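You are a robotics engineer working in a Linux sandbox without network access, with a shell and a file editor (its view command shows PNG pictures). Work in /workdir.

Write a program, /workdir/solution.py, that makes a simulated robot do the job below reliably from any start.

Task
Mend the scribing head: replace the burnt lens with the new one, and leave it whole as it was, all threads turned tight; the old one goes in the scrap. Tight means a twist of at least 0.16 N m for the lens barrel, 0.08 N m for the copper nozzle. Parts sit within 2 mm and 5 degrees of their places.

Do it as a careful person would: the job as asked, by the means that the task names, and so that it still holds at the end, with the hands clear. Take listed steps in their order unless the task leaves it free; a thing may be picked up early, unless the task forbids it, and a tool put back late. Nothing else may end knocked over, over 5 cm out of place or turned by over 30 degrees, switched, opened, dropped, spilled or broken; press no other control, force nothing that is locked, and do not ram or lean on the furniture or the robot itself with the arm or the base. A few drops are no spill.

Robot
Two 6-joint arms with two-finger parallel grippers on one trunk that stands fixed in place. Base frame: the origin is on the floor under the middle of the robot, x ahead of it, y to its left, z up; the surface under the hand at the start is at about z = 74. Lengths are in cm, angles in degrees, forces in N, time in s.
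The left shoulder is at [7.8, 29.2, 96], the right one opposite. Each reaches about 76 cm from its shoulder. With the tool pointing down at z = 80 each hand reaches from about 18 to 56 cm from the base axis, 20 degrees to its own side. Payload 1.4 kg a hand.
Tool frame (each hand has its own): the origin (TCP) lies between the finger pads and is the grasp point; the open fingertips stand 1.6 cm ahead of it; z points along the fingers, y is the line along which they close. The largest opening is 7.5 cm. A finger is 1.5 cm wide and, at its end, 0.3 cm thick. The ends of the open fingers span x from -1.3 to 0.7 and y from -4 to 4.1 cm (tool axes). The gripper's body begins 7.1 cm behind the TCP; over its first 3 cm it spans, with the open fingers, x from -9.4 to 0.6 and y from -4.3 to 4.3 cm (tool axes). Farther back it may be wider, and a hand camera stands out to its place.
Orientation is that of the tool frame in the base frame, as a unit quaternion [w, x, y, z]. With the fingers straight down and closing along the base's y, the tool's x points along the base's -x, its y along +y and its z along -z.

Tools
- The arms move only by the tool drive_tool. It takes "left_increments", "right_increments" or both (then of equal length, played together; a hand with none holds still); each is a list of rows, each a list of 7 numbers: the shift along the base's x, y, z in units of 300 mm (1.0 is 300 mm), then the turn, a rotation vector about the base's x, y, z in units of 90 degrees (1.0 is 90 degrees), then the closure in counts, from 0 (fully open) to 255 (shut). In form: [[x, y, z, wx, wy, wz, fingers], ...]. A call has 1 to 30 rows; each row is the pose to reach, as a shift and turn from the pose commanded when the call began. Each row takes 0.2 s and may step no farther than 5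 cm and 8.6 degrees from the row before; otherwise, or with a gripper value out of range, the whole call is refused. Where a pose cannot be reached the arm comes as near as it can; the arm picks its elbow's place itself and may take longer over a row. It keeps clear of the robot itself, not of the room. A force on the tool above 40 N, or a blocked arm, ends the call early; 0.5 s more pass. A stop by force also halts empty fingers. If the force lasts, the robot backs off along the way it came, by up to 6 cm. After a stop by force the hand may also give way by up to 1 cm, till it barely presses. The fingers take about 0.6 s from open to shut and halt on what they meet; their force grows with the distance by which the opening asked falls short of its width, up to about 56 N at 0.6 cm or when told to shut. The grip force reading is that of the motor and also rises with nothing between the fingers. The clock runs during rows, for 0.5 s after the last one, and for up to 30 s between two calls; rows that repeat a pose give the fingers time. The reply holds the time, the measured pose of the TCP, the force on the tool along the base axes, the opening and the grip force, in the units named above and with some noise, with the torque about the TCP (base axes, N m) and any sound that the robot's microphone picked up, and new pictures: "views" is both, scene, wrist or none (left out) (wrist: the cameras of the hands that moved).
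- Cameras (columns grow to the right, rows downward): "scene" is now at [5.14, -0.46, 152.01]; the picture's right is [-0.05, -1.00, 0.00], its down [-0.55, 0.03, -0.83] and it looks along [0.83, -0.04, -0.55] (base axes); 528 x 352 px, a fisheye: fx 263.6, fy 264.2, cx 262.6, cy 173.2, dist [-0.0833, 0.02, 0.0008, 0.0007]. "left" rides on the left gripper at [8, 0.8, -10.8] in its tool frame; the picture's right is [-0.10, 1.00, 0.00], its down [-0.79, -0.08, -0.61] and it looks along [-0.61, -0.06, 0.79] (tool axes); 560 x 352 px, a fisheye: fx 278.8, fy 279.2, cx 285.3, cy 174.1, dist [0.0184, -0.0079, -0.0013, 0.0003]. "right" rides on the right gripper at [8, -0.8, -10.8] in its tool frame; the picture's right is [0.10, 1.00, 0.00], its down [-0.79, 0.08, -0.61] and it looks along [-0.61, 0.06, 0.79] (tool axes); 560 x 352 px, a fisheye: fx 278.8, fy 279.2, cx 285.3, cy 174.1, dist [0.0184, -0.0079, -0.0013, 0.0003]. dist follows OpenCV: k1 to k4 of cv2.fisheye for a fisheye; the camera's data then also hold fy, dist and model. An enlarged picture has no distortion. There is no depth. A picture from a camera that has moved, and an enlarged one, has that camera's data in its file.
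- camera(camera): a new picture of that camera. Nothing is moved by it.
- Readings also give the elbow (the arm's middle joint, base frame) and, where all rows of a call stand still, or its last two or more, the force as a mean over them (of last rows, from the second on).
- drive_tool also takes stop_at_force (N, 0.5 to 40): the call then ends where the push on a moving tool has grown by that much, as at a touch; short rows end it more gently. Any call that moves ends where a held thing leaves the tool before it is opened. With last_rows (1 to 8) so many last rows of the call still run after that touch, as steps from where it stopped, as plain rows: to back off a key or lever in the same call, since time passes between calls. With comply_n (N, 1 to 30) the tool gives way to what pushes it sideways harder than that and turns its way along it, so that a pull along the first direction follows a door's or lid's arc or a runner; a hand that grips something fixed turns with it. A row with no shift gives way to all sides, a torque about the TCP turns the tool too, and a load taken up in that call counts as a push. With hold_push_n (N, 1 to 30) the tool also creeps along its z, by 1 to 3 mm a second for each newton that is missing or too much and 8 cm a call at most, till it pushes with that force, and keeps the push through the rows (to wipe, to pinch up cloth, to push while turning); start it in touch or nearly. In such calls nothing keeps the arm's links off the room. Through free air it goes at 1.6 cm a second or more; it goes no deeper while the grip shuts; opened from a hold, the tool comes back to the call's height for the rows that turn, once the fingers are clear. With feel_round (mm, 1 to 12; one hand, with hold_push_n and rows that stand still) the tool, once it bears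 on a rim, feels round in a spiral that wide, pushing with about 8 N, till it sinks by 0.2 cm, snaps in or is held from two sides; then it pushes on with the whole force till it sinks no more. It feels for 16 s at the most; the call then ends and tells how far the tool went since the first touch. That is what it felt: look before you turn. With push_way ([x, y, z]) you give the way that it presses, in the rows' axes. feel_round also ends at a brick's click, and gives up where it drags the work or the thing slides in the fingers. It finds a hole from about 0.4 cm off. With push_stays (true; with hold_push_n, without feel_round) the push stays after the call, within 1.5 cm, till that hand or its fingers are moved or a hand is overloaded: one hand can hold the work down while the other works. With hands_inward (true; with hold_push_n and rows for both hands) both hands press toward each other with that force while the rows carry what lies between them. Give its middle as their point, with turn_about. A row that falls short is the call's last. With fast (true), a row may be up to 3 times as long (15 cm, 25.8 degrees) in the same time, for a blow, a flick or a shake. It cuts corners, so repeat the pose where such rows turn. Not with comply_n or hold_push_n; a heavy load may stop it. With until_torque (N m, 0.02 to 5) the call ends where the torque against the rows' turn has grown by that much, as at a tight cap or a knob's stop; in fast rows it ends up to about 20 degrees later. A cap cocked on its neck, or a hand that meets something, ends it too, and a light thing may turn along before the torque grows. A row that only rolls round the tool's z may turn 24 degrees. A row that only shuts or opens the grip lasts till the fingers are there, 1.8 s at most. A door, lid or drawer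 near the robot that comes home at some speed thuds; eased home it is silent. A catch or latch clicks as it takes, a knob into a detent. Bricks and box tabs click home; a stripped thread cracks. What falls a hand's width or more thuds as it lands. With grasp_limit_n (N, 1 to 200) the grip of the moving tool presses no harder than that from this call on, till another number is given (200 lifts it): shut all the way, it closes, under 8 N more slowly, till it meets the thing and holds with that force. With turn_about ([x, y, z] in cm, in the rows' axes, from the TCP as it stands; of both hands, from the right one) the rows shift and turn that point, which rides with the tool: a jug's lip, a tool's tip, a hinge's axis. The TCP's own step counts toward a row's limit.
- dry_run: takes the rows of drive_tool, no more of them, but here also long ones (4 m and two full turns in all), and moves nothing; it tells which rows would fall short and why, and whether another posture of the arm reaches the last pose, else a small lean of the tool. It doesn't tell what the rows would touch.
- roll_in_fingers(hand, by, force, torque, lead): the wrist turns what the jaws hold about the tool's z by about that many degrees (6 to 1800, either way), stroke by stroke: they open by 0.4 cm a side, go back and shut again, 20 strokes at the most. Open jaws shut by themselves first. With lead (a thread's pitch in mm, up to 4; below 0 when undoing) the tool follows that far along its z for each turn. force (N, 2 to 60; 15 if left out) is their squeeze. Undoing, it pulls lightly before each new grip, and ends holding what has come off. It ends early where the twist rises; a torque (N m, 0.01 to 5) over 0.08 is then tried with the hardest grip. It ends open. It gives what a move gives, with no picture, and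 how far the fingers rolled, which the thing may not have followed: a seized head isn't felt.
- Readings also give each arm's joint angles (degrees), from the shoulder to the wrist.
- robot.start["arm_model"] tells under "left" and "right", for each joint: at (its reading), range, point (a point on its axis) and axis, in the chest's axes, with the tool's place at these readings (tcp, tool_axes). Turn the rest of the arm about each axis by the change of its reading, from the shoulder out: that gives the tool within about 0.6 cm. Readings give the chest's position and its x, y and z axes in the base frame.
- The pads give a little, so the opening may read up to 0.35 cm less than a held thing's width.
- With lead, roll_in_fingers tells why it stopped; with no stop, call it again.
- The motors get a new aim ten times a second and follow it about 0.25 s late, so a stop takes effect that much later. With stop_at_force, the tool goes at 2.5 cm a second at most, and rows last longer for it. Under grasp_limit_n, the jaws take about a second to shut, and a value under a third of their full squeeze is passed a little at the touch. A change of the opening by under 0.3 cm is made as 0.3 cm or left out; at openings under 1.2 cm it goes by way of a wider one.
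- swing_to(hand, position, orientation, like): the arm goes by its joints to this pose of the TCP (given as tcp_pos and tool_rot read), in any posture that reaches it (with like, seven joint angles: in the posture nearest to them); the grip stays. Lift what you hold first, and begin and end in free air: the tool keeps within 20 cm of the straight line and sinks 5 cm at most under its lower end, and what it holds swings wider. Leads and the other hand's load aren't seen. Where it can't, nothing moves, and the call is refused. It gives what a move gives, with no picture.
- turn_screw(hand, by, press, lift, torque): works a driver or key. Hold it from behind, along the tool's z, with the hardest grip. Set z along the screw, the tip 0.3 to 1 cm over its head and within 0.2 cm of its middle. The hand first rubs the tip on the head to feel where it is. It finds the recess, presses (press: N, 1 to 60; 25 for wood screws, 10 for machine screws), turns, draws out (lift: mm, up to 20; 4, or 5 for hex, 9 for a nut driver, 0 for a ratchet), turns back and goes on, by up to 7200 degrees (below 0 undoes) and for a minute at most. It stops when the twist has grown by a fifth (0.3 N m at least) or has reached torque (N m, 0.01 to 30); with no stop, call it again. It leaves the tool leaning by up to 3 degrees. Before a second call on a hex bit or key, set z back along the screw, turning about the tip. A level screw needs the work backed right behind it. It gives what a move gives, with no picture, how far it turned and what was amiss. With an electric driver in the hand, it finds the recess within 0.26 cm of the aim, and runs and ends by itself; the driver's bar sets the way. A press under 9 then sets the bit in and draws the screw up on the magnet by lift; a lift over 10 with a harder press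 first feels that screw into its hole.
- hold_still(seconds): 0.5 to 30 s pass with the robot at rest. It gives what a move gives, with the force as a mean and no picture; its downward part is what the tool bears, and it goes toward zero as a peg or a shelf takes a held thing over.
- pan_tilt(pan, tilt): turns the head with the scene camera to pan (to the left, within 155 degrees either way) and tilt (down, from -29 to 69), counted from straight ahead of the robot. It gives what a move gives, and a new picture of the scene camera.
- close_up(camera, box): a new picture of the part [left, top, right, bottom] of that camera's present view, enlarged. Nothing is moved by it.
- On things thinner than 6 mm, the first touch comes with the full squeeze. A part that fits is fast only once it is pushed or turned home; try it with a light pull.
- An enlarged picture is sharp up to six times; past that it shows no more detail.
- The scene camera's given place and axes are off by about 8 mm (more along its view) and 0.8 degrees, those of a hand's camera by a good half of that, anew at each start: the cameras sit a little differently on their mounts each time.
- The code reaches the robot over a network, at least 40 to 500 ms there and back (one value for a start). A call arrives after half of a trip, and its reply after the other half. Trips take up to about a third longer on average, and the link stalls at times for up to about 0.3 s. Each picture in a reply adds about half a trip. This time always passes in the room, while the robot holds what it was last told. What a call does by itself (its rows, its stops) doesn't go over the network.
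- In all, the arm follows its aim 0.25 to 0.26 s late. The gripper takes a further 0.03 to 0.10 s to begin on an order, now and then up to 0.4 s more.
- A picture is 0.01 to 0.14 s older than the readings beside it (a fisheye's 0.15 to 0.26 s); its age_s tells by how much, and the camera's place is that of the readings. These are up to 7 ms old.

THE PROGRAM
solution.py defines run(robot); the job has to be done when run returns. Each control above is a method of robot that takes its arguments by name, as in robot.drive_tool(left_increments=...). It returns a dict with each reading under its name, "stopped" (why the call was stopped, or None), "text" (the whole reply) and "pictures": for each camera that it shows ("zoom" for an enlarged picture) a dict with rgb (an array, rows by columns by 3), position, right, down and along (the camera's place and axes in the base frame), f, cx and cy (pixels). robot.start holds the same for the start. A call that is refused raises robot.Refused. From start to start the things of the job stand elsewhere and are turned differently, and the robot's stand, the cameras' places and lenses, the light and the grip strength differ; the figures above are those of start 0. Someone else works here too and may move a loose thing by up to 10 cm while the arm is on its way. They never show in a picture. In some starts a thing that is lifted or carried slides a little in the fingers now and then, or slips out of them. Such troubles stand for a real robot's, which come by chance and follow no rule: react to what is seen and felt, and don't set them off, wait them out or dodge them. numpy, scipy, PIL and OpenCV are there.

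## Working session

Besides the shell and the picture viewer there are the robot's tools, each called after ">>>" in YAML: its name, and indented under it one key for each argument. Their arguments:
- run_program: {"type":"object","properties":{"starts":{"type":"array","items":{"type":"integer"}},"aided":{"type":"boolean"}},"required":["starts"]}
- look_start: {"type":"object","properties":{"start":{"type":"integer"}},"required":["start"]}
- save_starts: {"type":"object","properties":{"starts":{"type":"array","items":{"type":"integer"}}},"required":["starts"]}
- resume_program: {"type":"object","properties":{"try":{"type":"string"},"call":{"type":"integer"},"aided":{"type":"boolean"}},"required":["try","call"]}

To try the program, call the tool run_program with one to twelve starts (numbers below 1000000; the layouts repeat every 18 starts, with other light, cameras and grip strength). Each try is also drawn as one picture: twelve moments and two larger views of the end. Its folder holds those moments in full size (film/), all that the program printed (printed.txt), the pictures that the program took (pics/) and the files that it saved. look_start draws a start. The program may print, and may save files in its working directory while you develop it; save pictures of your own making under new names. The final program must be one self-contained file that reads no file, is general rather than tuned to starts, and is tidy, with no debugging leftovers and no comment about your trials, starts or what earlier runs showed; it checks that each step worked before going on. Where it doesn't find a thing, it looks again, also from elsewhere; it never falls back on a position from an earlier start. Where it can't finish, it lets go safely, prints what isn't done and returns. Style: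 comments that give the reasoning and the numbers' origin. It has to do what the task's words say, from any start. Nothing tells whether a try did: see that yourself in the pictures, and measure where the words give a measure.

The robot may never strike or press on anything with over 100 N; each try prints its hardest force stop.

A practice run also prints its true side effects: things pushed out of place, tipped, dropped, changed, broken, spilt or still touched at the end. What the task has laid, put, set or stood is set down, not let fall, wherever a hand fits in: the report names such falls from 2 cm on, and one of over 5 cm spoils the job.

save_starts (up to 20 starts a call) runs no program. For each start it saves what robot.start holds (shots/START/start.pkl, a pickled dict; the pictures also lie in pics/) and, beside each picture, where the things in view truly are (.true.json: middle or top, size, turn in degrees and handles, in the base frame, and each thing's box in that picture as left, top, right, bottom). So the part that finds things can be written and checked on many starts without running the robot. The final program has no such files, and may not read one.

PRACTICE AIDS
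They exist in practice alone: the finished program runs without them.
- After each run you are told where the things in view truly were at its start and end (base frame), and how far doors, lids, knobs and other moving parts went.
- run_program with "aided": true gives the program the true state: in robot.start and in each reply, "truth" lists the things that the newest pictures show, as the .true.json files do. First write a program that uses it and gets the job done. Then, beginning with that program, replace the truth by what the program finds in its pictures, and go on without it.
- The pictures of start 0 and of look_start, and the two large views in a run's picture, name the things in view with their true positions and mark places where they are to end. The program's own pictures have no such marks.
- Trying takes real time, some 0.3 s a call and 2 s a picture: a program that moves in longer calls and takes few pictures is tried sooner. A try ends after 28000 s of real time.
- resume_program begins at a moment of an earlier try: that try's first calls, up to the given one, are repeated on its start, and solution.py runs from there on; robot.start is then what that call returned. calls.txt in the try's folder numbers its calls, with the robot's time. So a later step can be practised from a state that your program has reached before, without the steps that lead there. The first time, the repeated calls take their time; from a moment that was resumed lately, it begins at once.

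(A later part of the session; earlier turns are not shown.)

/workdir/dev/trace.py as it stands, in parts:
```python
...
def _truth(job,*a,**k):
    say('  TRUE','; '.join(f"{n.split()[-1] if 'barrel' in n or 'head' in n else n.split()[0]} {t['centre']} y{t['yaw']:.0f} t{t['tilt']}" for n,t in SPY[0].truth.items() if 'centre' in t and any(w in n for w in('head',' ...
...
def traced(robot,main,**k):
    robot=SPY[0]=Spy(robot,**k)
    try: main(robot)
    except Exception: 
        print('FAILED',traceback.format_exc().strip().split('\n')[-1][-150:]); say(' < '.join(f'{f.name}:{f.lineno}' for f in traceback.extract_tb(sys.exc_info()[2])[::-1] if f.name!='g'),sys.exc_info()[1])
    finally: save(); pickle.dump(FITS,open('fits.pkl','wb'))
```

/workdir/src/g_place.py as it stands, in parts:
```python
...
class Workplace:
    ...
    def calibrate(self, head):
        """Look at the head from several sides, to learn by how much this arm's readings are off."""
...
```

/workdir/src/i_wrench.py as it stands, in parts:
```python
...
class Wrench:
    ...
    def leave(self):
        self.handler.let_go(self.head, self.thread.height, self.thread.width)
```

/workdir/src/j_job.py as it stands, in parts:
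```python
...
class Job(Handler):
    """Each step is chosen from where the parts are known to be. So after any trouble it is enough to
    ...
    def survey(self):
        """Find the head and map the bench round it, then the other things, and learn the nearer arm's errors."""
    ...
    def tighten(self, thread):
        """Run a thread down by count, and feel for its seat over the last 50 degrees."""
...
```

>>> run_program:
  starts: [212,213,214,215,216,217,218,219,220,221,222,223]
  aided: false

```text
start 212: the program ran to its end; ended at 416 s after 266 calls; force stops 0; side effects: none; picture: runs/054_start212/film.png
truly, at the start (base frame, cm): scribing head middle [36.8, -19.8, 76.6], turned -87.0 degrees; lens middle [48.7, -11.0, 74.9], turned 36.0 degrees; lens barrel middle [36.8, -19.8, 82.7], turned -87.0 degrees; copper nozzle middle [36.8, -19.8, 87.5], turned -87.0 degrees; scrap top [38.3, 7.7, 74.4], turned 87.0 degrees; green hose plug middle [31.1, 33.3, 74.7], turned -180.0 degrees; red hose plug middle [35.3, 31.8, 74.7], turned -180.0 degrees; yellow hose plug middle [39.5, 33.3, 74.7], turned -180.0 degrees; white hose plug middle [43.7, 31.8, 74.7], turned -180.0 degrees; lens coaster middle [43.5, -31.0, 74.3], turned -90.0 degrees; blue hose plug middle [47.9, 33.3, 74.7], turned -180.0 degrees; scrap tray middle [38.3, 7.7, 75.1], turned -93.0 degrees; leaflet middle [61.1, -15.1, 88.3], turned -89.0 degrees
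truly, at the end (base frame, cm): scribing head middle [37.1, -19.9, 76.6], turned -90.0 degrees; lens middle [37.1, -19.9, 79.7], turned 51.0 degrees; lens barrel middle [37.1, -19.9, 82.7], turned -29.0 degrees; copper nozzle middle [37.1, -19.9, 87.5], turned -29.0 degrees; burnt lens middle [38.4, 7.9, 75.3], turned -39.0 degrees; scrap top [38.3, 7.7, 74.4], turned 87.0 degrees; green hose plug middle [31.1, 33.3, 74.7], turned -180.0 degrees; red hose plug middle [35.3, 31.8, 74.7], turned -180.0 degrees; yellow hose plug middle [39.5, 33.3, 74.7], turned -180.0 degrees; lens coaster middle [43.5, -31.0, 74.3], turned -90.0 degrees; white hose plug middle [43.7, 31.8, 74.7], turned -180.0 degrees; blue hose plug middle [47.9, 33.3, 74.7], turned -180.0 degrees; scrap tray middle [38.3, 7.7, 75.1], turned -93.0 degrees; leaflet middle [61.1, -15.1, 88.3], turned -89.0 degrees
The head is mended.

start 213: the program ran to its end; ended at 439 s after 259 calls; force stops 0; side effects: none; picture: runs/054_start213/film.png
truly, at the start (base frame, cm): scribing head middle [43.0, -10.2, 76.6], turned -94.0 degrees; lens middle [51.0, -4.2, 74.9], turned 161.0 degrees; lens barrel middle [43.0, -10.2, 82.7], turned -94.0 degrees; copper nozzle middle [43.0, -10.2, 87.5], turned -94.0 degrees; scrap top [49.7, 13.8, 74.4], turned 91.0 degrees; scrap tray middle [49.7, 13.8, 75.1], turned -89.0 degrees; lens coaster middle [53.5, -26.0, 74.3], turned -90.0 degrees; green hose plug middle [41.1, 38.3, 74.7], turned -180.0 degrees; red hose plug middle [45.3, 36.8, 74.7], turned -180.0 degrees
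truly, at the end (base frame, cm): scribing head middle [43.1, -10.3, 76.6], turned -96.0 degrees; lens middle [43.1, -10.2, 79.7], turned -177.0 degrees; lens barrel middle [43.1, -10.3, 82.7], turned -25.0 degrees; copper nozzle middle [43.1, -10.3, 87.5], turned -25.0 degrees; burnt lens middle [49.8, 13.9, 75.3], turned -77.0 degrees; scrap top [49.7, 13.8, 74.4], turned 91.0 degrees; green hose plug middle [41.1, 38.3, 74.7], turned -180.0 degrees; red hose plug middle [45.3, 36.8, 74.7], turned -180.0 degrees; yellow hose plug middle [49.5, 38.3, 74.7], turned -180.0 degrees; white hose plug middle [53.7, 36.8, 74.7], turned -180.0 degrees; lens coaster middle [53.5, -26.0, 74.3], turned -90.0 degrees; blue hose plug middle [57.9, 38.3, 74.7], turned -180.0 degrees; scrap tray middle [49.7, 13.8, 75.1], turned -89.0 degrees
The head is mended.

start 214: the program ran to its end; ended at 455 s after 269 calls; force stops 0; side effects: none; picture: runs/054_start214/film.png
truly, at the start (base frame, cm): scribing head middle [31.0, -11.5, 76.6], turned -19.0 degrees; lens middle [30.7, -22.6, 74.9], turned -145.0 degrees; lens barrel middle [31.0, -11.5, 82.7], turned -19.0 degrees; copper nozzle middle [31.0, -11.5, 87.5], turned -19.0 degrees; scrap top [32.3, 6.4, 74.4], turned -143.0 degrees; scrap tray middle [32.3, 6.4, 75.1], turned 37.0 degrees; lens coaster middle [38.5, -21.0, 74.3], turned -90.0 degrees; leaflet middle [55.0, 0.6, 88.3], turned -89.0 degrees
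truly, at the end (base frame, cm): scribing head middle [30.9, -11.2, 76.6], turned -18.0 degrees; lens middle [30.9, -11.2, 79.7], turned -151.0 degrees; lens barrel middle [30.9, -11.2, 82.7], turned 59.0 degrees; copper nozzle middle [30.9, -11.2, 87.5], turned 59.0 degrees; burnt lens middle [32.3, 6.3, 75.3], turned -7.0 degrees; scrap top [32.3, 6.4, 74.4], turned -143.0 degrees; red hose plug middle [30.3, 41.8, 74.7], turned -180.0 degrees; green hose plug middle [26.1, 43.3, 74.7], turned -180.0 degrees; yellow hose plug middle [34.5, 43.3, 74.7], turned -180.0 degrees; white hose plug middle [38.7, 41.8, 74.7], turned -180.0 degrees; blue hose plug middle [42.9, 43.3, 74.7], turned -180.0 degrees; lens coaster middle [38.5, -21.0, 74.3], turned -90.0 degrees; scrap tray middle [32.3, 6.4, 75.1], turned 37.0 degrees
The head is mended.

start 215: the program ran to its end; ended at 426 s after 245 calls; force stops 0; side effects: none; picture: runs/054_start215/film.png
truly, at the start (base frame, cm): scribing head middle [40.5, -20.9, 76.6], turned -79.0 degrees; lens middle [47.5, -5.4, 74.9], turned -73.0 degrees; lens barrel middle [40.5, -20.9, 82.7], turned -79.0 degrees; copper nozzle middle [40.5, -20.9, 87.5], turned -79.0 degrees; scrap top [41.4, 6.1, 74.4], turned 107.0 degrees; green hose plug middle [36.1, 33.3, 74.7], turned -180.0 degrees; red hose plug middle [40.3, 31.8, 74.7], turned -180.0 degrees; yellow hose plug middle [44.5, 33.3, 74.7], turned -180.0 degrees; white hose plug middle [48.7, 31.8, 74.7], turned -180.0 degrees; lens coaster middle [48.5, -31.0, 74.3], turned -90.0 degrees; blue hose plug middle [52.9, 33.3, 74.7], turned -180.0 degrees; scrap tray middle [41.4, 6.1, 75.1], turned -73.0 degrees
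truly, at the end (base frame, cm): scribing head middle [40.8, -20.7, 76.6], turned -82.0 degrees; lens middle [40.7, -20.8, 79.7], turned -100.0 degrees; lens barrel middle [40.8, -20.7, 82.7], turned -17.0 degrees; copper nozzle middle [40.8, -20.7, 87.5], turned -17.0 degrees; burnt lens middle [41.5, 6.5, 75.3], turned -47.0 degrees; scrap top [41.4, 6.1, 74.4], turned 107.0 degrees; green hose plug middle [36.1, 33.3, 74.7], turned -180.0 degrees; red hose plug middle [40.3, 31.8, 74.7], turned -180.0 degrees; yellow hose plug middle [44.5, 33.3, 74.7], turned -180.0 degrees; lens coaster middle [48.5, -31.0, 74.3], turned -90.0 degrees; white hose plug middle [48.7, 31.8, 74.7], turned -180.0 degrees; blue hose plug middle [52.9, 33.3, 74.7], turned -180.0 degrees; scrap tray middle [41.4, 6.1, 75.1], turned -73.0 degrees
The head is mended.

start 216: the program ran to its end; ended at 472 s after 263 calls; force stops 0; side effects: none; picture: runs/054_start216/film.png
truly, at the start (base frame, cm): scribing head middle [46.8, 2.8, 76.6], turned -51.0 degrees; lens middle [47.1, -7.6, 74.9], turned -57.0 degrees; lens barrel middle [46.8, 2.8, 82.7], turned -51.0 degrees; copper nozzle middle [46.8, 2.8, 87.5], turned -51.0 degrees; scrap top [48.6, 22.3, 74.4], turned 54.0 degrees; scrap tray middle [48.6, 22.3, 75.1], turned -126.0 degrees; lens coaster middle [48.5, -16.0, 74.3], turned -90.0 degrees; leaflet middle [67.0, 1.0, 88.3], turned -90.0 degrees; red hose plug middle [40.3, 46.8, 74.7], turned -180.0 degrees; green hose plug middle [36.1, 48.3, 74.7], turned -180.0 degrees
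truly, at the end (base frame, cm): scribing head middle [46.7, 2.4, 76.6], turned -55.0 degrees; lens middle [46.7, 2.4, 79.7], turned -104.0 degrees; lens barrel middle [46.7, 2.4, 82.7], turned 11.0 degrees; copper nozzle middle [46.7, 2.4, 87.5], turned 11.0 degrees; burnt lens middle [48.5, 22.3, 75.3], turned -17.0 degrees; scrap top [48.6, 22.3, 74.4], turned 54.0 degrees; green hose plug middle [36.1, 48.3, 74.7], turned -180.0 degrees; red hose plug middle [40.3, 46.8, 74.7], turned -180.0 degrees; scrap tray middle [48.6, 22.3, 75.1], turned -126.0 degrees; lens coaster middle [48.5, -16.0, 74.3], turned -90.0 degrees
Trouble: the new lens is not where or as it was.
The head is mended.

start 217: the program ran to its end; ended at 436 s after 268 calls; force stops 0; side effects: none; picture: runs/054_start217/film.png
truly, at the start (base frame, cm): scribing head middle [33.2, -6.2, 76.6], turned -47.0 degrees; lens middle [50.5, -28.8, 74.9], turned 18.0 degrees; lens barrel middle [33.2, -6.2, 82.7], turned -47.0 degrees; copper nozzle middle [33.2, -6.2, 87.5], turned -47.0 degrees; scrap top [40.7, 15.5, 74.4], turned 96.0 degrees; lens coaster middle [43.5, -21.0, 74.3], turned -90.0 degrees; scrap tray middle [40.7, 15.5, 75.1], turned -84.0 degrees; leaflet middle [61.4, -0.3, 88.3], turned -88.0 degrees
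truly, at the end (base frame, cm): scribing head middle [33.2, -6.1, 76.6], turned -48.0 degrees; lens middle [33.2, -6.1, 79.7], turned 57.0 degrees; lens barrel middle [33.2, -6.1, 82.7], turned 28.0 degrees; copper nozzle middle [33.2, -6.1, 87.5], turned 28.0 degrees; burnt lens middle [41.0, 15.4, 75.3], turned -51.0 degrees; scrap top [40.7, 15.6, 74.4], turned 96.0 degrees; green hose plug middle [31.1, 43.3, 74.7], turned -180.0 degrees; red hose plug middle [35.3, 41.8, 74.7], turned -180.0 degrees; yellow hose plug middle [39.5, 43.3, 74.7], turned -180.0 degrees; white hose plug middle [43.7, 41.8, 74.7], turned -180.0 degrees; blue hose plug middle [47.9, 43.3, 74.7], turned -180.0 degrees; lens coaster middle [43.5, -21.0, 74.3], turned -90.0 degrees; scrap tray middle [40.7, 15.6, 75.1], turned -84.0 degrees
The head is mended.

start 218: the program ran to its end; ended at 460 s after 266 calls; force stops 0; side effects: none; picture: runs/054_start218/film.png
truly, at the start (base frame, cm): scribing head middle [40.4, -15.5, 76.6], turned -141.0 degrees; lens middle [36.5, -33.1, 74.9], turned 148.0 degrees; lens barrel middle [40.4, -15.5, 82.7], turned -141.0 degrees; copper nozzle middle [40.4, -15.5, 87.5], turned -141.0 degrees; scrap top [42.3, 2.1, 74.4], turned 108.0 degrees; lens coaster middle [43.5, -26.0, 74.3], turned -90.0 degrees; scrap tray middle [42.3, 2.1, 75.1], turned -72.0 degrees; leaflet middle [60.5, -12.2, 88.3], turned -94.0 degrees; red hose plug middle [35.3, 36.8, 74.7], turned -180.0 degrees; green hose plug middle [31.1, 38.3, 74.7], turned -180.0 degrees; yellow hose plug middle [39.5, 38.3, 74.7], turned -180.0 degrees; white hose plug middle [43.7, 36.8, 74.7], turned -180.0 degrees
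truly, at the end (base frame, cm): scribing head middle [40.9, -15.2, 76.6], turned -136.0 degrees; lens middle [40.9, -15.2, 79.7], turned -140.0 degrees; lens barrel middle [40.9, -15.2, 82.7], turned -83.0 degrees; copper nozzle middle [40.9, -15.2, 87.5], turned -83.0 degrees; burnt lens middle [42.2, 2.1, 75.3], turned -125.0 degrees; scrap top [42.3, 2.1, 74.4], turned 108.0 degrees; green hose plug middle [31.1, 38.3, 74.7], turned -180.0 degrees; red hose plug middle [35.3, 36.8, 74.7], turned -180.0 degrees; yellow hose plug middle [39.5, 38.3, 74.7], turned -180.0 degrees; white hose plug middle [43.7, 36.8, 74.7], turned -180.0 degrees; blue hose plug middle [47.9, 38.3, 74.7], turned -180.0 degrees; lens coaster middle [43.5, -26.0, 74.3], turned -90.0 degrees
Trouble: the new lens is not where or as it was.
The head is mended.

start 219: the program ran to its end; ended at 437 s after 267 calls; force stops 0; side effects: none; picture: runs/054_start219/film.png
truly, at the start (base frame, cm): scribing head middle [47.1, -8.3, 76.6], turned -146.0 degrees; lens middle [52.9, -21.8, 74.9], turned 159.0 degrees; lens barrel middle [47.1, -8.3, 82.7], turned -146.0 degrees; copper nozzle middle [47.1, -8.3, 87.5], turned -146.0 degrees; scrap top [45.8, 7.3, 74.4], turned 116.0 degrees; scrap tray middle [45.8, 7.3, 75.1], turned -64.0 degrees; lens coaster middle [48.5, -31.0, 74.3], turned -90.0 degrees; green hose plug middle [36.1, 33.3, 74.7], turned -180.0 degrees; red hose plug middle [40.3, 31.8, 74.7], turned -180.0 degrees; leaflet middle [66.3, -14.3, 88.3], turned -91.0 degrees; yellow hose plug middle [44.5, 33.3, 74.7], turned -180.0 degrees; white hose plug middle [48.7, 31.8, 74.7], turned -180.0 degrees
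truly, at the end (base frame, cm): scribing head middle [47.6, -8.4, 76.6], turned -154.0 degrees; lens middle [47.6, -8.4, 79.7], turned 176.0 degrees; lens barrel middle [47.6, -8.4, 82.7], turned -90.0 degrees; copper nozzle middle [47.6, -8.4, 87.5], turned -90.0 degrees; burnt lens middle [44.0, 6.3, 75.3], turned -130.0 degrees; scrap top [45.8, 7.3, 74.4], turned 116.0 degrees; green hose plug middle [36.1, 33.3, 74.7], turned -180.0 degrees; red hose plug middle [40.3, 31.8, 74.7], turned -180.0 degrees; yellow hose plug middle [44.5, 33.3, 74.7], turned -180.0 degrees; lens coaster middle [48.5, -31.0, 74.3], turned -90.0 degrees; white hose plug middle [48.7, 31.8, 74.7], turned -180.0 degrees; blue hose plug middle [52.9, 33.3, 74.7], turned -180.0 degrees; scrap tray middle [45.8, 7.3, 75.1], turned -64.0 degrees
The head is mended.

start 220: the program ran to its end; ended at 419 s after 250 calls; force stops 0; side effects: none; picture: runs/054_start220/film.png
truly, at the start (base frame, cm): scribing head middle [26.5, -18.7, 76.6], turned -86.0 degrees; lens middle [42.3, -16.5, 74.9], turned -119.0 degrees; lens barrel middle [26.5, -18.7, 82.7], turned -86.0 degrees; copper nozzle middle [26.5, -18.7, 87.5], turned -86.0 degrees; scrap top [34.1, 7.9, 74.4], turned 85.0 degrees; red hose plug middle [30.3, 36.8, 74.7], turned -180.0 degrees; yellow hose plug middle [34.5, 38.3, 74.7], turned -180.0 degrees; green hose plug middle [26.1, 38.3, 74.7], turned -180.0 degrees; white hose plug middle [38.7, 36.8, 74.7], turned -180.0 degrees; blue hose plug middle [42.9, 38.3, 74.7], turned -180.0 degrees; lens coaster middle [38.5, -26.0, 74.3], turned -90.0 degrees; scrap tray middle [34.1, 7.9, 75.1], turned -95.0 degrees; leaflet middle [55.8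, -13.0, 88.3], turned -91.0 degrees
truly, at the end (base frame, cm): scribing head middle [26.7, -18.6, 76.6], turned -85.0 degrees; lens middle [26.6, -18.6, 79.7], turned -88.0 degrees; lens barrel middle [26.7, -18.6, 82.7], turned -61.0 degrees; copper nozzle middle [26.7, -18.6, 87.5], turned -61.0 degrees; burnt lens middle [34.0, 7.9, 75.3], turned -74.0 degrees; scrap top [34.1, 7.9, 74.4], turned 85.0 degrees; green hose plug middle [26.1, 38.3, 74.7], turned -180.0 degrees; red hose plug middle [30.3, 36.8, 74.7], turned -180.0 degrees; yellow hose plug middle [34.5, 38.3, 74.7], turned -180.0 degrees; white hose plug middle [38.7, 36.8, 74.7], turned -180.0 degrees; blue hose plug middle [42.9, 38.3, 74.7], turned -180.0 degrees; lens coaster middle [38.5, -26.0, 74.3], turned -90.0 degrees; leaflet middle [55.8, -13.0, 88.3], turned -91.0 degrees; scrap tray middle [34.1, 7.9, 75.1], turned -95.0 degrees
The head is mended.

start 221: the program ran to its end; ended at 512 s after 268 calls; force stops 0; side effects: none; picture: runs/054_start221/film.png
truly, at the start (base frame, cm): scribing head middle [29.6, 8.6, 76.6], turned -17.0 degrees; lens middle [32.1, 23.0, 74.9], turned -17.0 degrees; lens barrel middle [29.6, 8.6, 82.7], turned -17.0 degrees; copper nozzle middle [29.6, 8.6, 87.5], turned -17.0 degrees; scrap top [22.0, 39.6, 74.4], turned 131.0 degrees; scrap tray middle [22.0, 39.6, 75.1], turned -49.0 degrees; leaflet middle [51.5, 27.9, 88.3], turned -45.0 degrees; lens coaster middle [45.6, 8.8, 74.3], turned -45.0 degrees
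truly, at the end (base frame, cm): scribing head middle [30.1, 8.7, 76.6], turned -19.0 degrees; lens middle [30.1, 8.7, 79.7], turned -30.0 degrees; spacer ring middle [30.1, 8.7, 81.1], turned -28.0 degrees; cover window middle [30.1, 8.7, 82.5], turned -28.0 degrees; gas ring middle [30.1, 8.7, 83.9], turned -28.0 degrees; lens barrel middle [30.1, 8.7, 82.7], turned 46.0 degrees; copper nozzle middle [30.1, 8.7, 87.5], turned 46.0 degrees; burnt lens middle [23.4, 38.2, 75.3], turned 106.0 degrees; scrap top [22.0, 39.6, 74.4], turned 131.0 degrees; scrap tray middle [22.0, 39.6, 75.1], turned -49.0 degrees; leaflet middle [51.5, 27.9, 88.3], turned -45.0 degrees; white hose plug middle [1.4, 53.4, 74.7], turned -135.0 degrees; blue hose plug middle [3.3, 57.4, 74.7], turned -135.0 degrees; yellow hose plug middle [-2.6, 51.5, 74.7], turned -135.0 degrees; lens coaster middle [45.6, 8.8, 74.3], turned -45.0 degrees
Trouble: the new lens is not where or as it was.
The head is mended.

start 222: the program ran to its end; ended at 412 s after 261 calls; force stops 0; side effects: none; picture: runs/054_start222/film.png
truly, at the start (base frame, cm): scribing head middle [47.6, 3.4, 76.6], turned -56.0 degrees; lens middle [53.4, 13.4, 74.9], turned -118.0 degrees; lens barrel middle [47.6, 3.4, 82.7], turned -56.0 degrees; copper nozzle middle [47.6, 3.4, 87.5], turned -56.0 degrees; scrap top [36.5, 22.0, 74.4], turned 119.0 degrees; scrap tray middle [36.5, 22.0, 75.1], turned -61.0 degrees; leaflet middle [59.2, 35.5, 88.3], turned -45.0 degrees; lens coaster middle [59.8, 8.8, 74.3], turned -45.0 degrees
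truly, at the end (base frame, cm): scribing head middle [47.6, 2.9, 76.6], turned -60.0 degrees; lens middle [47.6, 2.9, 79.7], turned -141.0 degrees; lens barrel middle [47.6, 2.9, 82.7], turned 13.0 degrees; copper nozzle middle [47.6, 2.9, 87.5], turned 13.0 degrees; burnt lens middle [36.6, 22.1, 75.3], turned -96.0 degrees; scrap top [36.5, 22.0, 74.4], turned 119.0 degrees; scrap tray middle [36.5, 22.0, 75.1], turned -61.0 degrees; white hose plug middle [15.5, 53.4, 74.7], turned -135.0 degrees; leaflet middle [59.2, 35.5, 88.3], turned -45.0 degrees; yellow hose plug middle [11.5, 51.5, 74.7], turned -135.0 degrees; blue hose plug middle [17.5, 57.4, 74.7], turned -135.0 degrees
The head is mended.

start 223: the program ran to its end; ended at 434 s after 276 calls; force stops 0; side effects: none; picture: runs/054_start223/film.png
truly, at the start (base frame, cm): scribing head middle [38.3, 9.0, 76.6], turned -123.0 degrees; lens middle [35.9, 22.1, 74.9], turned -139.0 degrees; lens barrel middle [38.3, 9.0, 82.7], turned -123.0 degrees; copper nozzle middle [38.3, 9.0, 87.5], turned -123.0 degrees; scrap top [23.3, 31.5, 74.4], turned 115.0 degrees; leaflet middle [46.3, 33.0, 88.3], turned -44.0 degrees; scrap tray middle [23.3, 31.5, 75.1], turned -65.0 degrees; lens coaster middle [49.1, 5.3, 74.3], turned -45.0 degrees
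truly, at the end (base frame, cm): scribing head middle [38.4, 8.9, 76.6], turned -123.0 degrees; lens middle [38.4, 8.9, 79.7], turned -158.0 degrees; lens barrel middle [38.4, 8.9, 82.7], turned -49.0 degrees; copper nozzle middle [38.4, 8.9, 87.5], turned -49.0 degrees; burnt lens middle [25.0, 32.3, 75.3], turned -18.0 degrees; scrap top [23.3, 31.5, 74.4], turned 115.0 degrees; leaflet middle [46.3, 33.0, 88.3], turned -44.0 degrees; scrap tray middle [23.3, 31.5, 75.1], turned -65.0 degrees; blue hose plug middle [6.8, 53.9, 74.7], turned -135.0 degrees
The head is mended.
```

```bash
cd /workdir; ls runs/054_start220; tail -n 45 runs/054_start220/calls.txt | cut -c1-260; cat src/i_wrench.py
```

```text
calls.txt
film
film.png
pics
printed.txt
solution.py
206 347.8 s drive_tool
207 349.2 s drive_tool
208 355.1 s drive_tool
209 355.2 s close_up
210 357.5 s drive_tool
211 357.6 s close_up
212 359.1 s drive_tool
213 360.1 s drive_tool
214 361.9 s drive_tool
215 363.2 s drive_tool
216 364.4 s drive_tool
217 365.7 s drive_tool
218 366.9 s drive_tool
219 368.1 s drive_tool
220 369.0 s drive_tool
221 370.3 s drive_tool
222 371.5 s drive_tool
223 372.8 s drive_tool
224 373.6 s drive_tool
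225 374.4 s drive_tool
226 375.8 s drive_tool
227 378.1 s drive_tool
228 378.2 s close_up
229 379.5 s drive_tool
230 380.8 s drive_tool
231 382.2 s drive_tool
232 383.9 s drive_tool
233 388.2 s drive_tool
234 388.3 s close_up
235 390.2 s drive_tool
236 390.3 s close_up
237 393.8 s drive_tool
238 395.2 s drive_tool
239 402.4 s drive_tool
240 402.5 s close_up
241 402.8 s close_up
242 404.2 s drive_tool
243 406.1 s drive_tool
244 407.4 s drive_tool
245 408.8 s drive_tool
246 410.0 s drive_tool
247 410.1 s close_up
248 411.7 s drive_tool
249 415.0 s drive_tool
250 419.1 s drive_tool
# ---------------------------------------------------------------- threads

class Wrench:
    """The fingers round a thread of the head, turning it in strokes: `sense` is 1 to undo it, -1 to do it up.
    The head stands loose, so the hand presses it down: each newton lets it withstand about 0.04 N m more."""

    def __init__(self, handler, thread, sense):
        self.handler, self.thread, self.sense = handler, thread, sense
        self.arm, self.head = handler.arm, handler.head
        self.ends = None        # the headings at which a stroke begins and ends
        self.middle = None      # one between them, at which the hand can back off
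        self.stiffness = None   # N per cm, of the arm when it presses down here
        self.hold, self.heading = handler.reach_for(self.head, thread.height, thread.width, self.choose)

    def choose(self):
        """The hold that allows the longest stroke, and the heading at which to come down."""
        head, height = self.head, self.thread.height
        planner, best = self.handler.planner(self.thread.width + 1.6, but=[head]), None
        for lean in (15, 24, 32, 6):
            hold = holding(height, lean)
            headings, costs = planner.costs(head.T, hold)
            labels, count = ndimage.label(costs < 3)
            hovers = planner.costs(head.T, hold, self.handler.standoff(head, height))[1] < 3
            for label in range(1, count + 1):
                run, starts = headings[labels == label][::self.sense], headings[(labels == label) & hovers][::self.sense]
                if len(starts) and (best is None or len(run) > best[0] + 3):
                    best, self.ends, self.middle = (len(run), hold, starts[0]), run[[0, -1]], starts[len(starts) // 2]
        if best is None:
            raise Trouble("the head is out of reach")
        return best[1:]

    @property
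    def room(self):
        """Degrees left in this stroke."""
        return self.sense * (self.ends[1] - self.heading)

    def turn(self, heading, press=0.0, step=15, **options):
        """Turn the hand about the head's axis, pressing with so many newtons."""
        axis, start = lifted(self.head.T, -press / (self.stiffness or 20)), self.heading
        headings = np.linspace(start, heading, int(np.ceil(abs(heading - start) / step)) + 1)
        stopped = self.arm.follow([held_at(axis, self.hold, each) for each in headings], fast=step > 8, **options)
        self.heading = self.ends.mean() + wrap(heading_of(self.arm.T) - self.ends.mean()) if stopped else heading
        return stopped

    def stroke(self, angle, press, step=15, **options):
        """Turn the thread on by this angle, or as far as the stroke goes."""
        start = self.heading
        self.turn(np.clip(start + self.sense * angle, *sorted(self.ends)), press, step, **options)
        self.thread.undone += self.heading - start

    def grip(self):
        if not self.arm.squeeze(56, self.thread.width):
            raise Trouble(f"the fingers did not shut on the {self.thread.name}")
        if self.stiffness is None:
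            self.turn(self.heading, 12, rest=2)
            self.stiffness = np.clip(20 * self.arm.force[2] / 12, 10, 30)

    def release(self, heading):
        """Open, turn to this heading and centre the fingers anew. What the head has turned along, the thread has not."""
        head = self.head
        self.arm.open_to(self.thread.width + 1.6)
        self.turn(heading, step=20)
        self.arm.trim()
        view, yaw = self.handler.look(head), yaw_of(head.T)
        if not (self.handler.fit(view, head, 0.8, yaws=range(-15, 16, 5)) or self.handler.fit(view, head, 1.5, yaws=range(-90, 90, 5))):
            raise Trouble("the head can't be seen between the fingers")
        dragged = wrap(yaw_of(head.T) - yaw, 180)
        head.dragged += dragged
        self.thread.undone -= dragged
        self.arm.settle(held_at(head.T, self.hold, heading), 0.13)

    def twist(self):
        """Turn on in steps till the wrist twice reads the thread's torque; whether it does within this stroke."""
        torque, press = self.thread.torque, self.thread.press
        self.turn(self.heading, press, rest=2)
        start, tight = self.heading, False
        while self.room > 1 and not tight:
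            # The wrist winds up by 0.15 N m a degree, and a thread draws tight over some 15 degrees.
            loose = self.arm.moment[2] < 0.4 * torque and abs(self.heading - start) > 4
            self.stroke(7 if loose else torque / 0.3, press, 8)
            if self.arm.moment[2] > torque:
                self.turn(self.heading, press, rest=0)
                tight = self.arm.moment[2] > torque
        self.arm.send([self.arm.read])      # unwound, the hand does not spring aside as it opens
        return tight

    def leave(self):
        self.handler.let_go(self.head, self.thread.height, self.thread.width)
```

View /workdir/runs/054_start220/film.png

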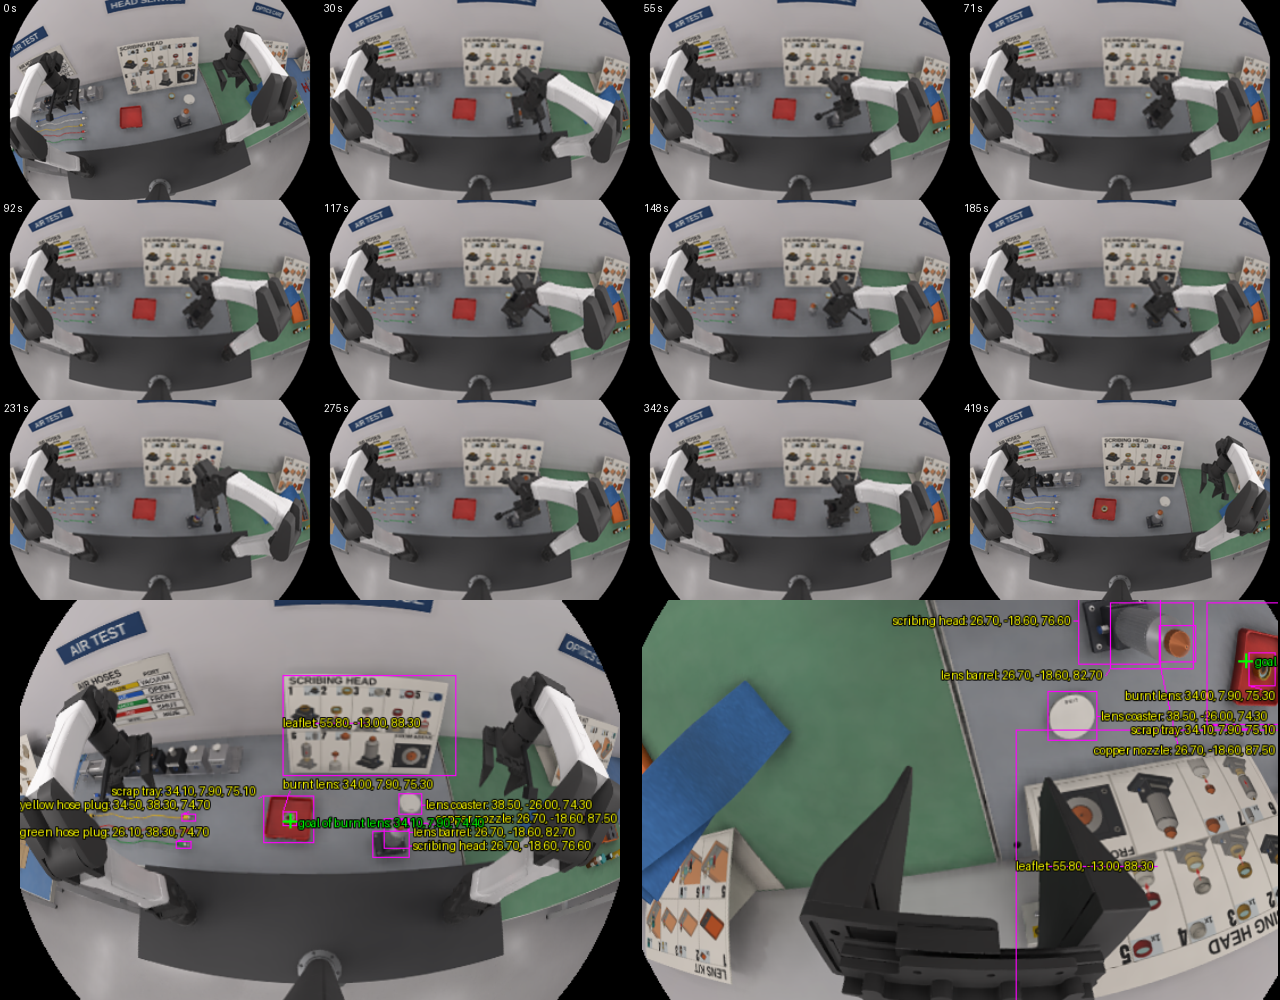

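```bash
cd /workdir; cat src/j_job.py; ls dev; ls *.md *.txt 2>/dev/null
```

```text
# ---------------------------------------------------------------- the job

class Job(Handler):
    """Each step is chosen from where the parts are known to be. So after any trouble it is enough to
    empty the hand and see anew where they are."""

    WHOLE = [NEW, *ABOVE_LENS]

    def __init__(self, robot):
        super().__init__(robot)
        self.barrel = Barrel()
        self.head, self.tray = Head([BURNT, *ABOVE_LENS], self.barrel), Tray()
        self.mishap = None      # where the hand was at the last trouble
        self.setbacks = (Trouble, robot.Refused, ValueError)    # the last is raised by a fit that breaks down

    # -- knowing where things are

    def survey(self):
        """Find the head and map the bench round it, then the other things, and learn the nearer arm's errors."""
        def side_views():
            for arm in self.arms:
                self.arm = arm
                self.stand_back(inward=65)
                view = arm.glance()
                self.stand_back()
                yield view

        for arm in self.arms:
            self.arm = arm
            self.stand_back()
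        self.overview = View(self.robot.pan_tilt(pan=0, tilt=62)["pictures"]["scene"])
        first, second = itertools.tee(self.scene_views())
        if not self.scan(itertools.chain(first, side_views()), [self.head]):
            raise Trouble("the head is nowhere to be seen")
        self.bench = Bench(self.overview, self.head)
        self.scan(second, self.missing())
        self.arm = min(self.arms, key=lambda arm: arm.distance(self.head.T[:3, 3]))

    def missing(self):
        """The things whose place is not known. Rings come as all the piles that they might form, the tallest first."""
        piles = {(lens, *ABOVE_LENS)[low:high] for lens in (BURNT, NEW) for low, high in itertools.combinations(range(5), 2)}
        things = [self.tray, self.barrel, *map(Pile, sorted(piles, key=lambda rings: (-len(rings), rings)))]
        return [thing for thing in things if not any(known.holds(thing) for known in self.things)]

    def strewn(self):
        """The fallen parts that are yet to be stood up, or to go in the scrap."""
        return [thing for thing in self.things if thing.toppled and not (thing.rings == [BURNT] and self.scrapped())]

    def find_missing(self):
        if self.scan(self.all_views(self.mishap), self.missing(), self.mishap):
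            return
        if not self.strewn():
            self.fallen = True
            raise Trouble(f"the {self.missing()[-1].name} is nowhere to be seen")
        self.tidy()     # it may lie under one of the others

    def tidy(self):
        """Deal with the handiest of the fallen parts. Rings that lie in one another are taken from the ends, the mouth first."""
        def goal(part):
            return self.tray if part.rings == [BURNT] and self.tray in self.things else self.arm

        def cost(part):
            at_foot, at_mouth = self.nested(part)
            return self.best_carry(part, goal(part))[0] + at_mouth * (100 if at_foot else 15)

        part = min(self.strewn(), key=cost)
        was = part.centre
        self.carry(part, goal(part))
        if part in self.strewn() and tilt_of(part.T) > 135:
            self.bench.occupy(was[:2])      # so that it is not carried to and fro
            raise Trouble(f"the {part.name} is still upside down")

    def inspect(self):
        """See what is on the head: a part that was lost may have landed there, or one may have been knocked off."""
        head = self.head
        rings, barrel = head.rings, head.barrel
        lost = [thing.rings for thing in self.missing() if thing.rings and (thing.rings[0] in ABOVE_LENS) == bool(rings)]
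        self.barrel.toppled &= self.barrel in self.things
        states = [(rings, self.barrel)] * (self.barrel not in self.things)
        states += [(rings + more, None) for more in lost] + [(rings[:count], None) for count in range(len(rings), -1, -1)]
        for side in (0.5, 0.2, 0.8):
            head.barrel = self.barrel       # the picture has to hold the tallest that the head may be
            self.face(head, side=side)
            view = self.look(head, margin=1.5)
            for head.rings, head.barrel in states:
                if self.check_head(view):
                    self.unsure = False
                    return
            head.rings, head.barrel = rings, barrel
            self.seek(head)
        raise Trouble("the head can't be seen clearly")

    # -- the threads

    def wrench(self, thread, sense):
        self.use(self.nearer_arm(self.head))
        return Wrench(self, thread, sense)

    def unscrew(self):
        """Breaking the thread loose takes 0.25 N m, turning it on 0.05. It is turned 70 degrees beyond its end."""
        thread = self.head.thread
        wrench = self.wrench(thread, 1)
        for strokes in range(20):
            wrench.grip()
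            if not strokes:
                wrench.stroke(30, 18, 5)
            wrench.stroke(THREAD + 70 - thread.undone, 11)
            last = thread.undone > THREAD + 50
            wrench.release(wrench.middle if last else wrench.ends[0])
            if last and thread.undone > THREAD + 30:
                return wrench.leave()
        raise Trouble("the barrel does not come loose")

    def tighten(self, thread):
        """Run a thread down by count, and feel for its seat over the last 50 degrees."""
        head, wrench = self.head, self.wrench(thread, -1)
        for _ in range(20):
            wrench.grip()
            if thread.undone > 51:
                wrench.stroke(thread.undone - 50, 11, until_torque=0.35)
            tight = wrench.room > 1 and wrench.twist()
            wrench.release(wrench.middle if tight else wrench.ends[0])
            if tight and thread.undone > 200:
                # That far from home, the barrel has jammed: it has to come off and go on anew.
                head.askew = True
                return wrench.leave()
            if tight and abs(head.dragged) > 12:
                # The whole head is turned back as it stood, with its weight off the bench, and tried again.
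                wrench.grip()
                wrench.stroke(head.dragged, -3, 5)
                wrench.release(wrench.middle)
            elif tight:
                thread.tight = True
                return wrench.leave()
            elif thread.undone < -720:
                break
        raise Trouble(f"the {thread.name} does not come tight")

    # -- the order of work

    def scrapped(self):
        return self.tray in self.things and any(
            BURNT in thing.rings and np.abs(apply(inv(self.tray.T), thing.T[:3, 3])[:2]).max() < TRAY_HALF - 1
            for thing in self.things)

    def undone(self):
        head = self.head
        return [words for words, done in (
            ("the new lens is not in the head", NEW in head.rings),
            ("the head is not whole", head.rings == self.WHOLE and head.barrel and not head.askew),
            ("the threads are not tight", head.thread.tight and head.nozzle.tight),
            ("the burnt lens has not been seen in the scrap", self.scrapped())) if not done]

    def step(self):
        """Do the next thing that is to be done."""
        arm, head = self.arm, self.head
        right = next((level for level, ring in enumerate(head.rings) if ring != self.WHOLE[level]), len(head.rings))
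        if not self.bench:
            self.survey()
        elif arm.load:
            self.set_down(arm.load, arm)
        elif arm is not self.calibrated:
            self.calibrate(head)
        elif self.unsure:
            self.withdraw()
            self.inspect()
        elif self.missing():
            self.find_missing()
        elif self.strewn():
            self.tidy()
        elif head.barrel and (head.askew or right < len(self.WHOLE)):
            head.thread.tight = False
            if head.thread.undone < THREAD:
                self.unscrew()
            else:
                self.unsure = head.askew
                self.carry(self.barrel, arm)
        elif head.askew:
            self.unsure = True
            self.carry(Pile(head.rings[-1:]), arm)
        elif right < len(head.rings):
            # The rings are lifted off the burnt lens only on the bench. There it slides aside if they
            # rub on it, while in the collar it would be tipped out.
            self.carry(Pile(head.rings[right:]), arm)
        elif right < len(self.WHOLE):
            rings = self.owner(Pile([self.WHOLE[right]])).rings
            self.carry(Pile(rings[rings.index(self.WHOLE[right]):]), head)
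        elif not head.barrel:
            head.thread.undone = THREAD
            self.carry(self.barrel, head)
        elif not (head.thread.tight and head.nozzle.tight):
            self.tighten(head.nozzle if head.thread.tight else head.thread)
        else:
            self.carry(Pile([BURNT]), self.tray)

    def leave(self):
        """Set down what may still be held, at worst right where the hand is, and take the hand away."""
        arm = self.arm
        with contextlib.suppress(*self.setbacks):
            if arm.load:
                self.set_down(arm.load, arm)
        with contextlib.suppress(*self.setbacks):
            if arm.load:
                arm.move(lifted(arm.aim, BENCH - 0.5 - (arm.T @ arm.load.hold)[2, 3]), 0.4, stop_at_force=10)
        for act in (self.withdraw, self.stand_back):
            with contextlib.suppress(*self.setbacks):
                act()

    def work(self):
        # Without trouble the job takes a dozen steps; a pile that has fallen apart adds some thirty.
        troubles = []
        for _ in range(90):
            if not self.undone():
                break
            try:
                self.step()
            except self.setbacks as trouble:
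                print(f"Trouble: {trouble}.")
                troubles.append(str(trouble))
                self.unsure, self.mishap = True, self.arm.T[:3, 3]
                self.fallen |= isinstance(trouble, Slip) or len(troubles) > 2
                if troubles.count(str(trouble)) == getattr(trouble, "patience", Trouble.patience):
                    break
        self.leave()
        print("Not finished: " + "; ".join(self.undone()) + "." if self.undone() else "The head is mended.")


ba1.py
ba2.py
ba3.pkl
ba3.py
brief.sh
brief2.sh
cal1.py
calls.py
caught.py
dbg.py
e1.py
e2.py
e3.py
e4.py
e5.py
e6.py
e7.py
e8.py
e9.py
ed.py
fing1.py
fits.py
kin0.py
lags.py
lay.py
lib0.py
m10.py
m11.py
m12.py
m13.py
m2.py
m9.py
margins.py
mk.sh
mkr.sh
mock.py
mock2.py
mont.py
mp.py
r1.py
r2.py
r3.py
r4.py
r5.py
r6.py
r7.py
r8.py
reg_fit.py
reg_head.py
reg_head2.py
reg_head3.py
reg_survey.py
res.py
rf_sum.py
ringb.py
s1.py
s2.py
s3.py
s4.py
s5.py
s6.py
slides.py
sm1.py
sm2.py
sp.py
src_ctx2
t1.py
t2.py
t3.py
t4.py
t5.py
t6.py
t7.py
t8.py
t9.py
t_load.py
t_white.py
tools.py
trace.py
tum.py
vis0.py
white.py
dbg.txt
```

```bash
cd /workdir; cat dev/mk.sh; cat dev/r1.py; grep -n "class Thread" -A22 src/c_parts.py; grep -n "Thread(" src/*.py; grep -n "^THREAD" src/*.py; cat src/z_run.py; sed -n 1,60p dev/trace.py
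```

```text
#!/bin/bash
# usage: mk.sh experiment.py
cd /workdir; cat src/[a-y]_*.py dev/dbg.py "$@" > solution.py; python3 -c "import ast;ast.parse(open('/workdir/solution.py').read())"
def run(robot):
    traced(robot,lambda robot:Job(robot).work())
347:class Thread:
348-    """A part that screws on to the head: its width, the height at which to grip it, the twist to give it
349-    and the push that keeps the head from turning along."""
350-
351-    def __init__(self, name, width, height, torque, press):
352-        self.name, self.width, self.height, self.torque, self.press = name, width, height, torque, press
353-        self.undone = 0.0       # degrees
354-        self.tight = False      # whether it has been felt to be tight
355-
356-
357-class Head(Thing):
358-    """The base with its collar, the rings in the collar and the barrel, if that is on."""
359-
360-    name = "head"
361-    yaws = range(0, 180, 6)
362-
363-    def __init__(self, rings, barrel):
364-        self.rings, self.barrel = list(rings), barrel
365-        # The torque reading errs by up to 0.1 N m, so each twist is well over what the task asks.
366-        self.thread = Thread("barrel", Barrel.width, RIM_TIGHT + Barrel.grip_height + 0.15, 0.45, 20)
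367-        self.nozzle = Thread("nozzle", 2 * NOZZLE_R, RIM_TIGHT + NOZZLE_FOOT + 0.75, 0.2, 10)
368-        self.dragged = 0.0      # degrees by which the hand has turned the whole head
369-        self.askew = False      # whether its topmost part has to come off and go on anew
src/c_parts.py:366:        self.thread = Thread("barrel", Barrel.width, RIM_TIGHT + Barrel.grip_height + 0.15, 0.45, 20)
src/c_parts.py:367:        self.nozzle = Thread("nozzle", 2 * NOZZLE_R, RIM_TIGHT + NOZZLE_FOOT + 0.75, 0.2, 10)
src/c_parts.py:14:THREAD = 1080                           # that is three turns, at 1 mm a turn
def run(robot):
    Job(robot).work()
# ---- development tracing
import functools, traceback, sys
DBG=open('dbg.txt','w',buffering=1); DEPTH=[0]; SPY=[None]
def say(*a): print(f'{len(LOG)-1:4d}'+' '*(1+DEPTH[0]),*a,file=DBG)
def _nm(a): return ' '.join(x.name for x in a if hasattr(x,'name'))
def _wrap(cls,name,after=None,quiet=False):
    f=getattr(cls,name)
    def g(self,*a,**k):
        if not quiet: say(name,_nm(a),'t',SPY[0].last.get('clock')); DEPTH[0]+=1
        try: r=f(self,*a,**k)
        except Trouble as e:
            if not quiet: say('!!',e)
            raise
        finally:
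            if not quiet: DEPTH[0]-=1
        if after: after(self,r,*a,**k)
        return r
    setattr(cls,name,g)
def _truth(job,*a,**k):
    say('  TRUE','; '.join(f"{n.split()[-1] if 'barrel' in n or 'head' in n else n.split()[0]} {t['centre']} y{t['yaw']:.0f} t{t['tilt']}" for n,t in SPY[0].truth.items() if 'centre' in t and any(w in n for w in('head','lens','ring','window')) and 'coaster' not in n))
_refine=refine; LASTFIT=[None]
def refine(*a,**k):
    LASTFIT[0]=_refine(*a,**k); return LASTFIT[0]
_best_fit=best_fit; LASTBEST=[None]
def best_fit(*a,**k):
    LASTBEST[0]=_best_fit(*a,**k); return LASTBEST[0]
_fit=Workplace.fit; FITS=[]
def fit(self,view,thing,reach,*a,**k):
    T0=thing.T; r=_fit(self,view,thing,reach,*a,**k); f=LASTFIT[0]
    if thing.toppled and thing is not self.arm.load and reach>2: f=LASTBEST[0]
    v=self.shaded(view,thing)
    say('fit',thing.name,f'{f.share:.2f}','d',gap(f.T,T0),'at',f.T[:3,3],*(('genuine',thing.genuine(v,f.T)) if isinstance(thing,Pile) else ()))
    FITS.append((len(LOG)-1,thing.name,f.share,v.T,thing.visible(v,f.T),f.T,T0,v.covers,(list(thing.rings),bool(getattr(thing,'barrel',0))),getattr(thing,'rim',0)))
    return r
Workplace.fit=fit
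def _sent(arm,r,rows,**k):
    if r or 'short' in arm.reply['text'] or 'sound' in arm.reply['text'] or 'heard' in arm.reply['text']: say('TEXT',[l for l in arm.reply['text'].split('\n') if l and not l.startswith(('left_','right_','chest','head pan','clock','left joints','right joints'))])
_wrap(Arm,'send',_sent,True)
def _followed(arm,r,poses,**k):
    if norm(gap(arm.read,arm.command)[:3])>0.3 or abs(arm.force[2])>3.5 or abs(arm.moment[2])>0.12 or k.get('rest',1)>1 or r: say('lag',gap(arm.read,arm.command),'F',arm.force,'M',arm.moment[2],'hd',round(heading_of(arm.T),1),'z',arm.T[2,3].round(2))
_wrap(Arm,'follow',_followed,True)
_wrap(Arm,'squeeze',lambda arm,r,*a:say('squeeze',a,r,arm.opening),True)
_wrap(Arm,'find_fingers',lambda arm,r:say('fingers',r,arm.mount_error),True)
_wrap(Arm,'learn',lambda arm,r,v,f,s:say('learn',f'{f.share:.2f}',s,'pred',gap(r,f.T),'at',r[:3,3],'trust',arm.trust),True)
_wrap(Planner,'route',lambda p,r,goal,step:say('route',len(r),'to',goal[:3,3],'hd',round(heading_of(goal)),'lean',round(angle_between(goal[:3,2],-UP)),'clear',p.clearance(r).min().round(1)),True)
_wrap(Wrench,'release',lambda w,r,h:say('release: undone',round(w.thread.undone),'dragged',round(w.head.dragged),'k',w.stiffness),True)
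_wrap(Wrench,'twist',lambda w,r:say('twist',r,'undone',round(w.thread.undone)),True)
_wrap(Job,'came_along',lambda j,r,o,p:say('along',r),True)
_wrap(Job,'off_seat',lambda j,r,p:say('off',r),True)
_wrap(Job,'check_head',lambda j,r,v:say('check',r,[x[:3] for x in j.head.rings],bool(j.head.barrel),'askew',j.head.askew),True)
_wrap(Workplace,'spot',lambda j,r,v,t,n:r and say('spot',t.name,len(t.rings),t.centre.round(1),'axis',t.T[:3,2].round(2),'toppled',t.toppled),True)
_wrap(Workplace,'scan',lambda j,r,v,things,*a:say('scan',r,[(t.name,len(t.rings),t.T[:3,3].round(1).tolist()) for t in things if t in j.things]),True)
for _n in 'survey calibrate seek pick set_down put_on unscrew tighten inspect find_missing leave make_room draw_clear'.split():
    if hasattr(Job,_n): _wrap(Job,_n,None if _n in('seek','calibrate','pick') else _truth)
def traced(robot,main,**k):
    robot=SPY[0]=Spy(robot,**k)
    try: main(robot)
    except Exception: 
        print('FAILED',traceback.format_exc().strip().split('\n')[-1][-150:]); say(' < '.join(f'{f.name}:{f.lineno}' for f in traceback.extract_tb(sys.exc_info()[2])[::-1] if f.name!='g'),sys.exc_info()[1])
    finally: save(); pickle.dump(FITS,open('fits.pkl','wb'))
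```

```bash
cd /workdir; cat > dev/r9.py <<'E'
def run(robot):
    def main(robot):
        job=Job(robot); job.head.rings=list(job.WHOLE)
        job.missing=lambda:[]
        job.survey(); job.calibrate(job.head)
        _truth(job)
        job.head.thread.torque=0.35
        job.tighten(job.head.thread)
        job.leave()
    traced(robot,main)
E
dev/mk.sh dev/trace.py dev/r9.py
```

```text
(no output)
```

>>> resume_program:
  try: "054_start220"
  call: 250
  aided: true

```text
start 220: the program ran to its end; ended at 419 s after 0 calls; force stops 0; side effects: none; picture: runs/055_start220/film.png
truly, at the start (base frame, cm): scribing head middle [26.5, -18.7, 76.6], turned -86.0 degrees; lens middle [42.3, -16.5, 74.9], turned -119.0 degrees; lens barrel middle [26.5, -18.7, 82.7], turned -86.0 degrees; copper nozzle middle [26.5, -18.7, 87.5], turned -86.0 degrees; scrap top [34.1, 7.9, 74.4], turned 85.0 degrees; red hose plug middle [30.3, 36.8, 74.7], turned -180.0 degrees; yellow hose plug middle [34.5, 38.3, 74.7], turned -180.0 degrees; green hose plug middle [26.1, 38.3, 74.7], turned -180.0 degrees; white hose plug middle [38.7, 36.8, 74.7], turned -180.0 degrees; blue hose plug middle [42.9, 38.3, 74.7], turned -180.0 degrees; lens coaster middle [38.5, -26.0, 74.3], turned -90.0 degrees; scrap tray middle [34.1, 7.9, 75.1], turned -95.0 degrees; leaflet middle [55.8, -13.0, 88.3], turned -91.0 degrees
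truly, at the end (base frame, cm): scribing head middle [26.7, -18.6, 76.6], turned -85.0 degrees; lens middle [26.6, -18.6, 79.7], turned -88.0 degrees; lens barrel middle [26.7, -18.6, 82.7], turned -61.0 degrees; copper nozzle middle [26.7, -18.6, 87.5], turned -61.0 degrees; burnt lens middle [34.0, 7.9, 75.3], turned -74.0 degrees; scrap top [34.1, 7.9, 74.4], turned 85.0 degrees; green hose plug middle [26.1, 38.3, 74.7], turned -180.0 degrees; red hose plug middle [30.3, 36.8, 74.7], turned -180.0 degrees; yellow hose plug middle [34.5, 38.3, 74.7], turned -180.0 degrees; white hose plug middle [38.7, 36.8, 74.7], turned -180.0 degrees; blue hose plug middle [42.9, 38.3, 74.7], turned -180.0 degrees; lens coaster middle [38.5, -26.0, 74.3], turned -90.0 degrees; leaflet middle [55.8, -13.0, 88.3], turned -91.0 degrees; scrap tray middle [34.1, 7.9, 75.1], turned -95.0 degrees
FAILED KeyError: 'left'
```

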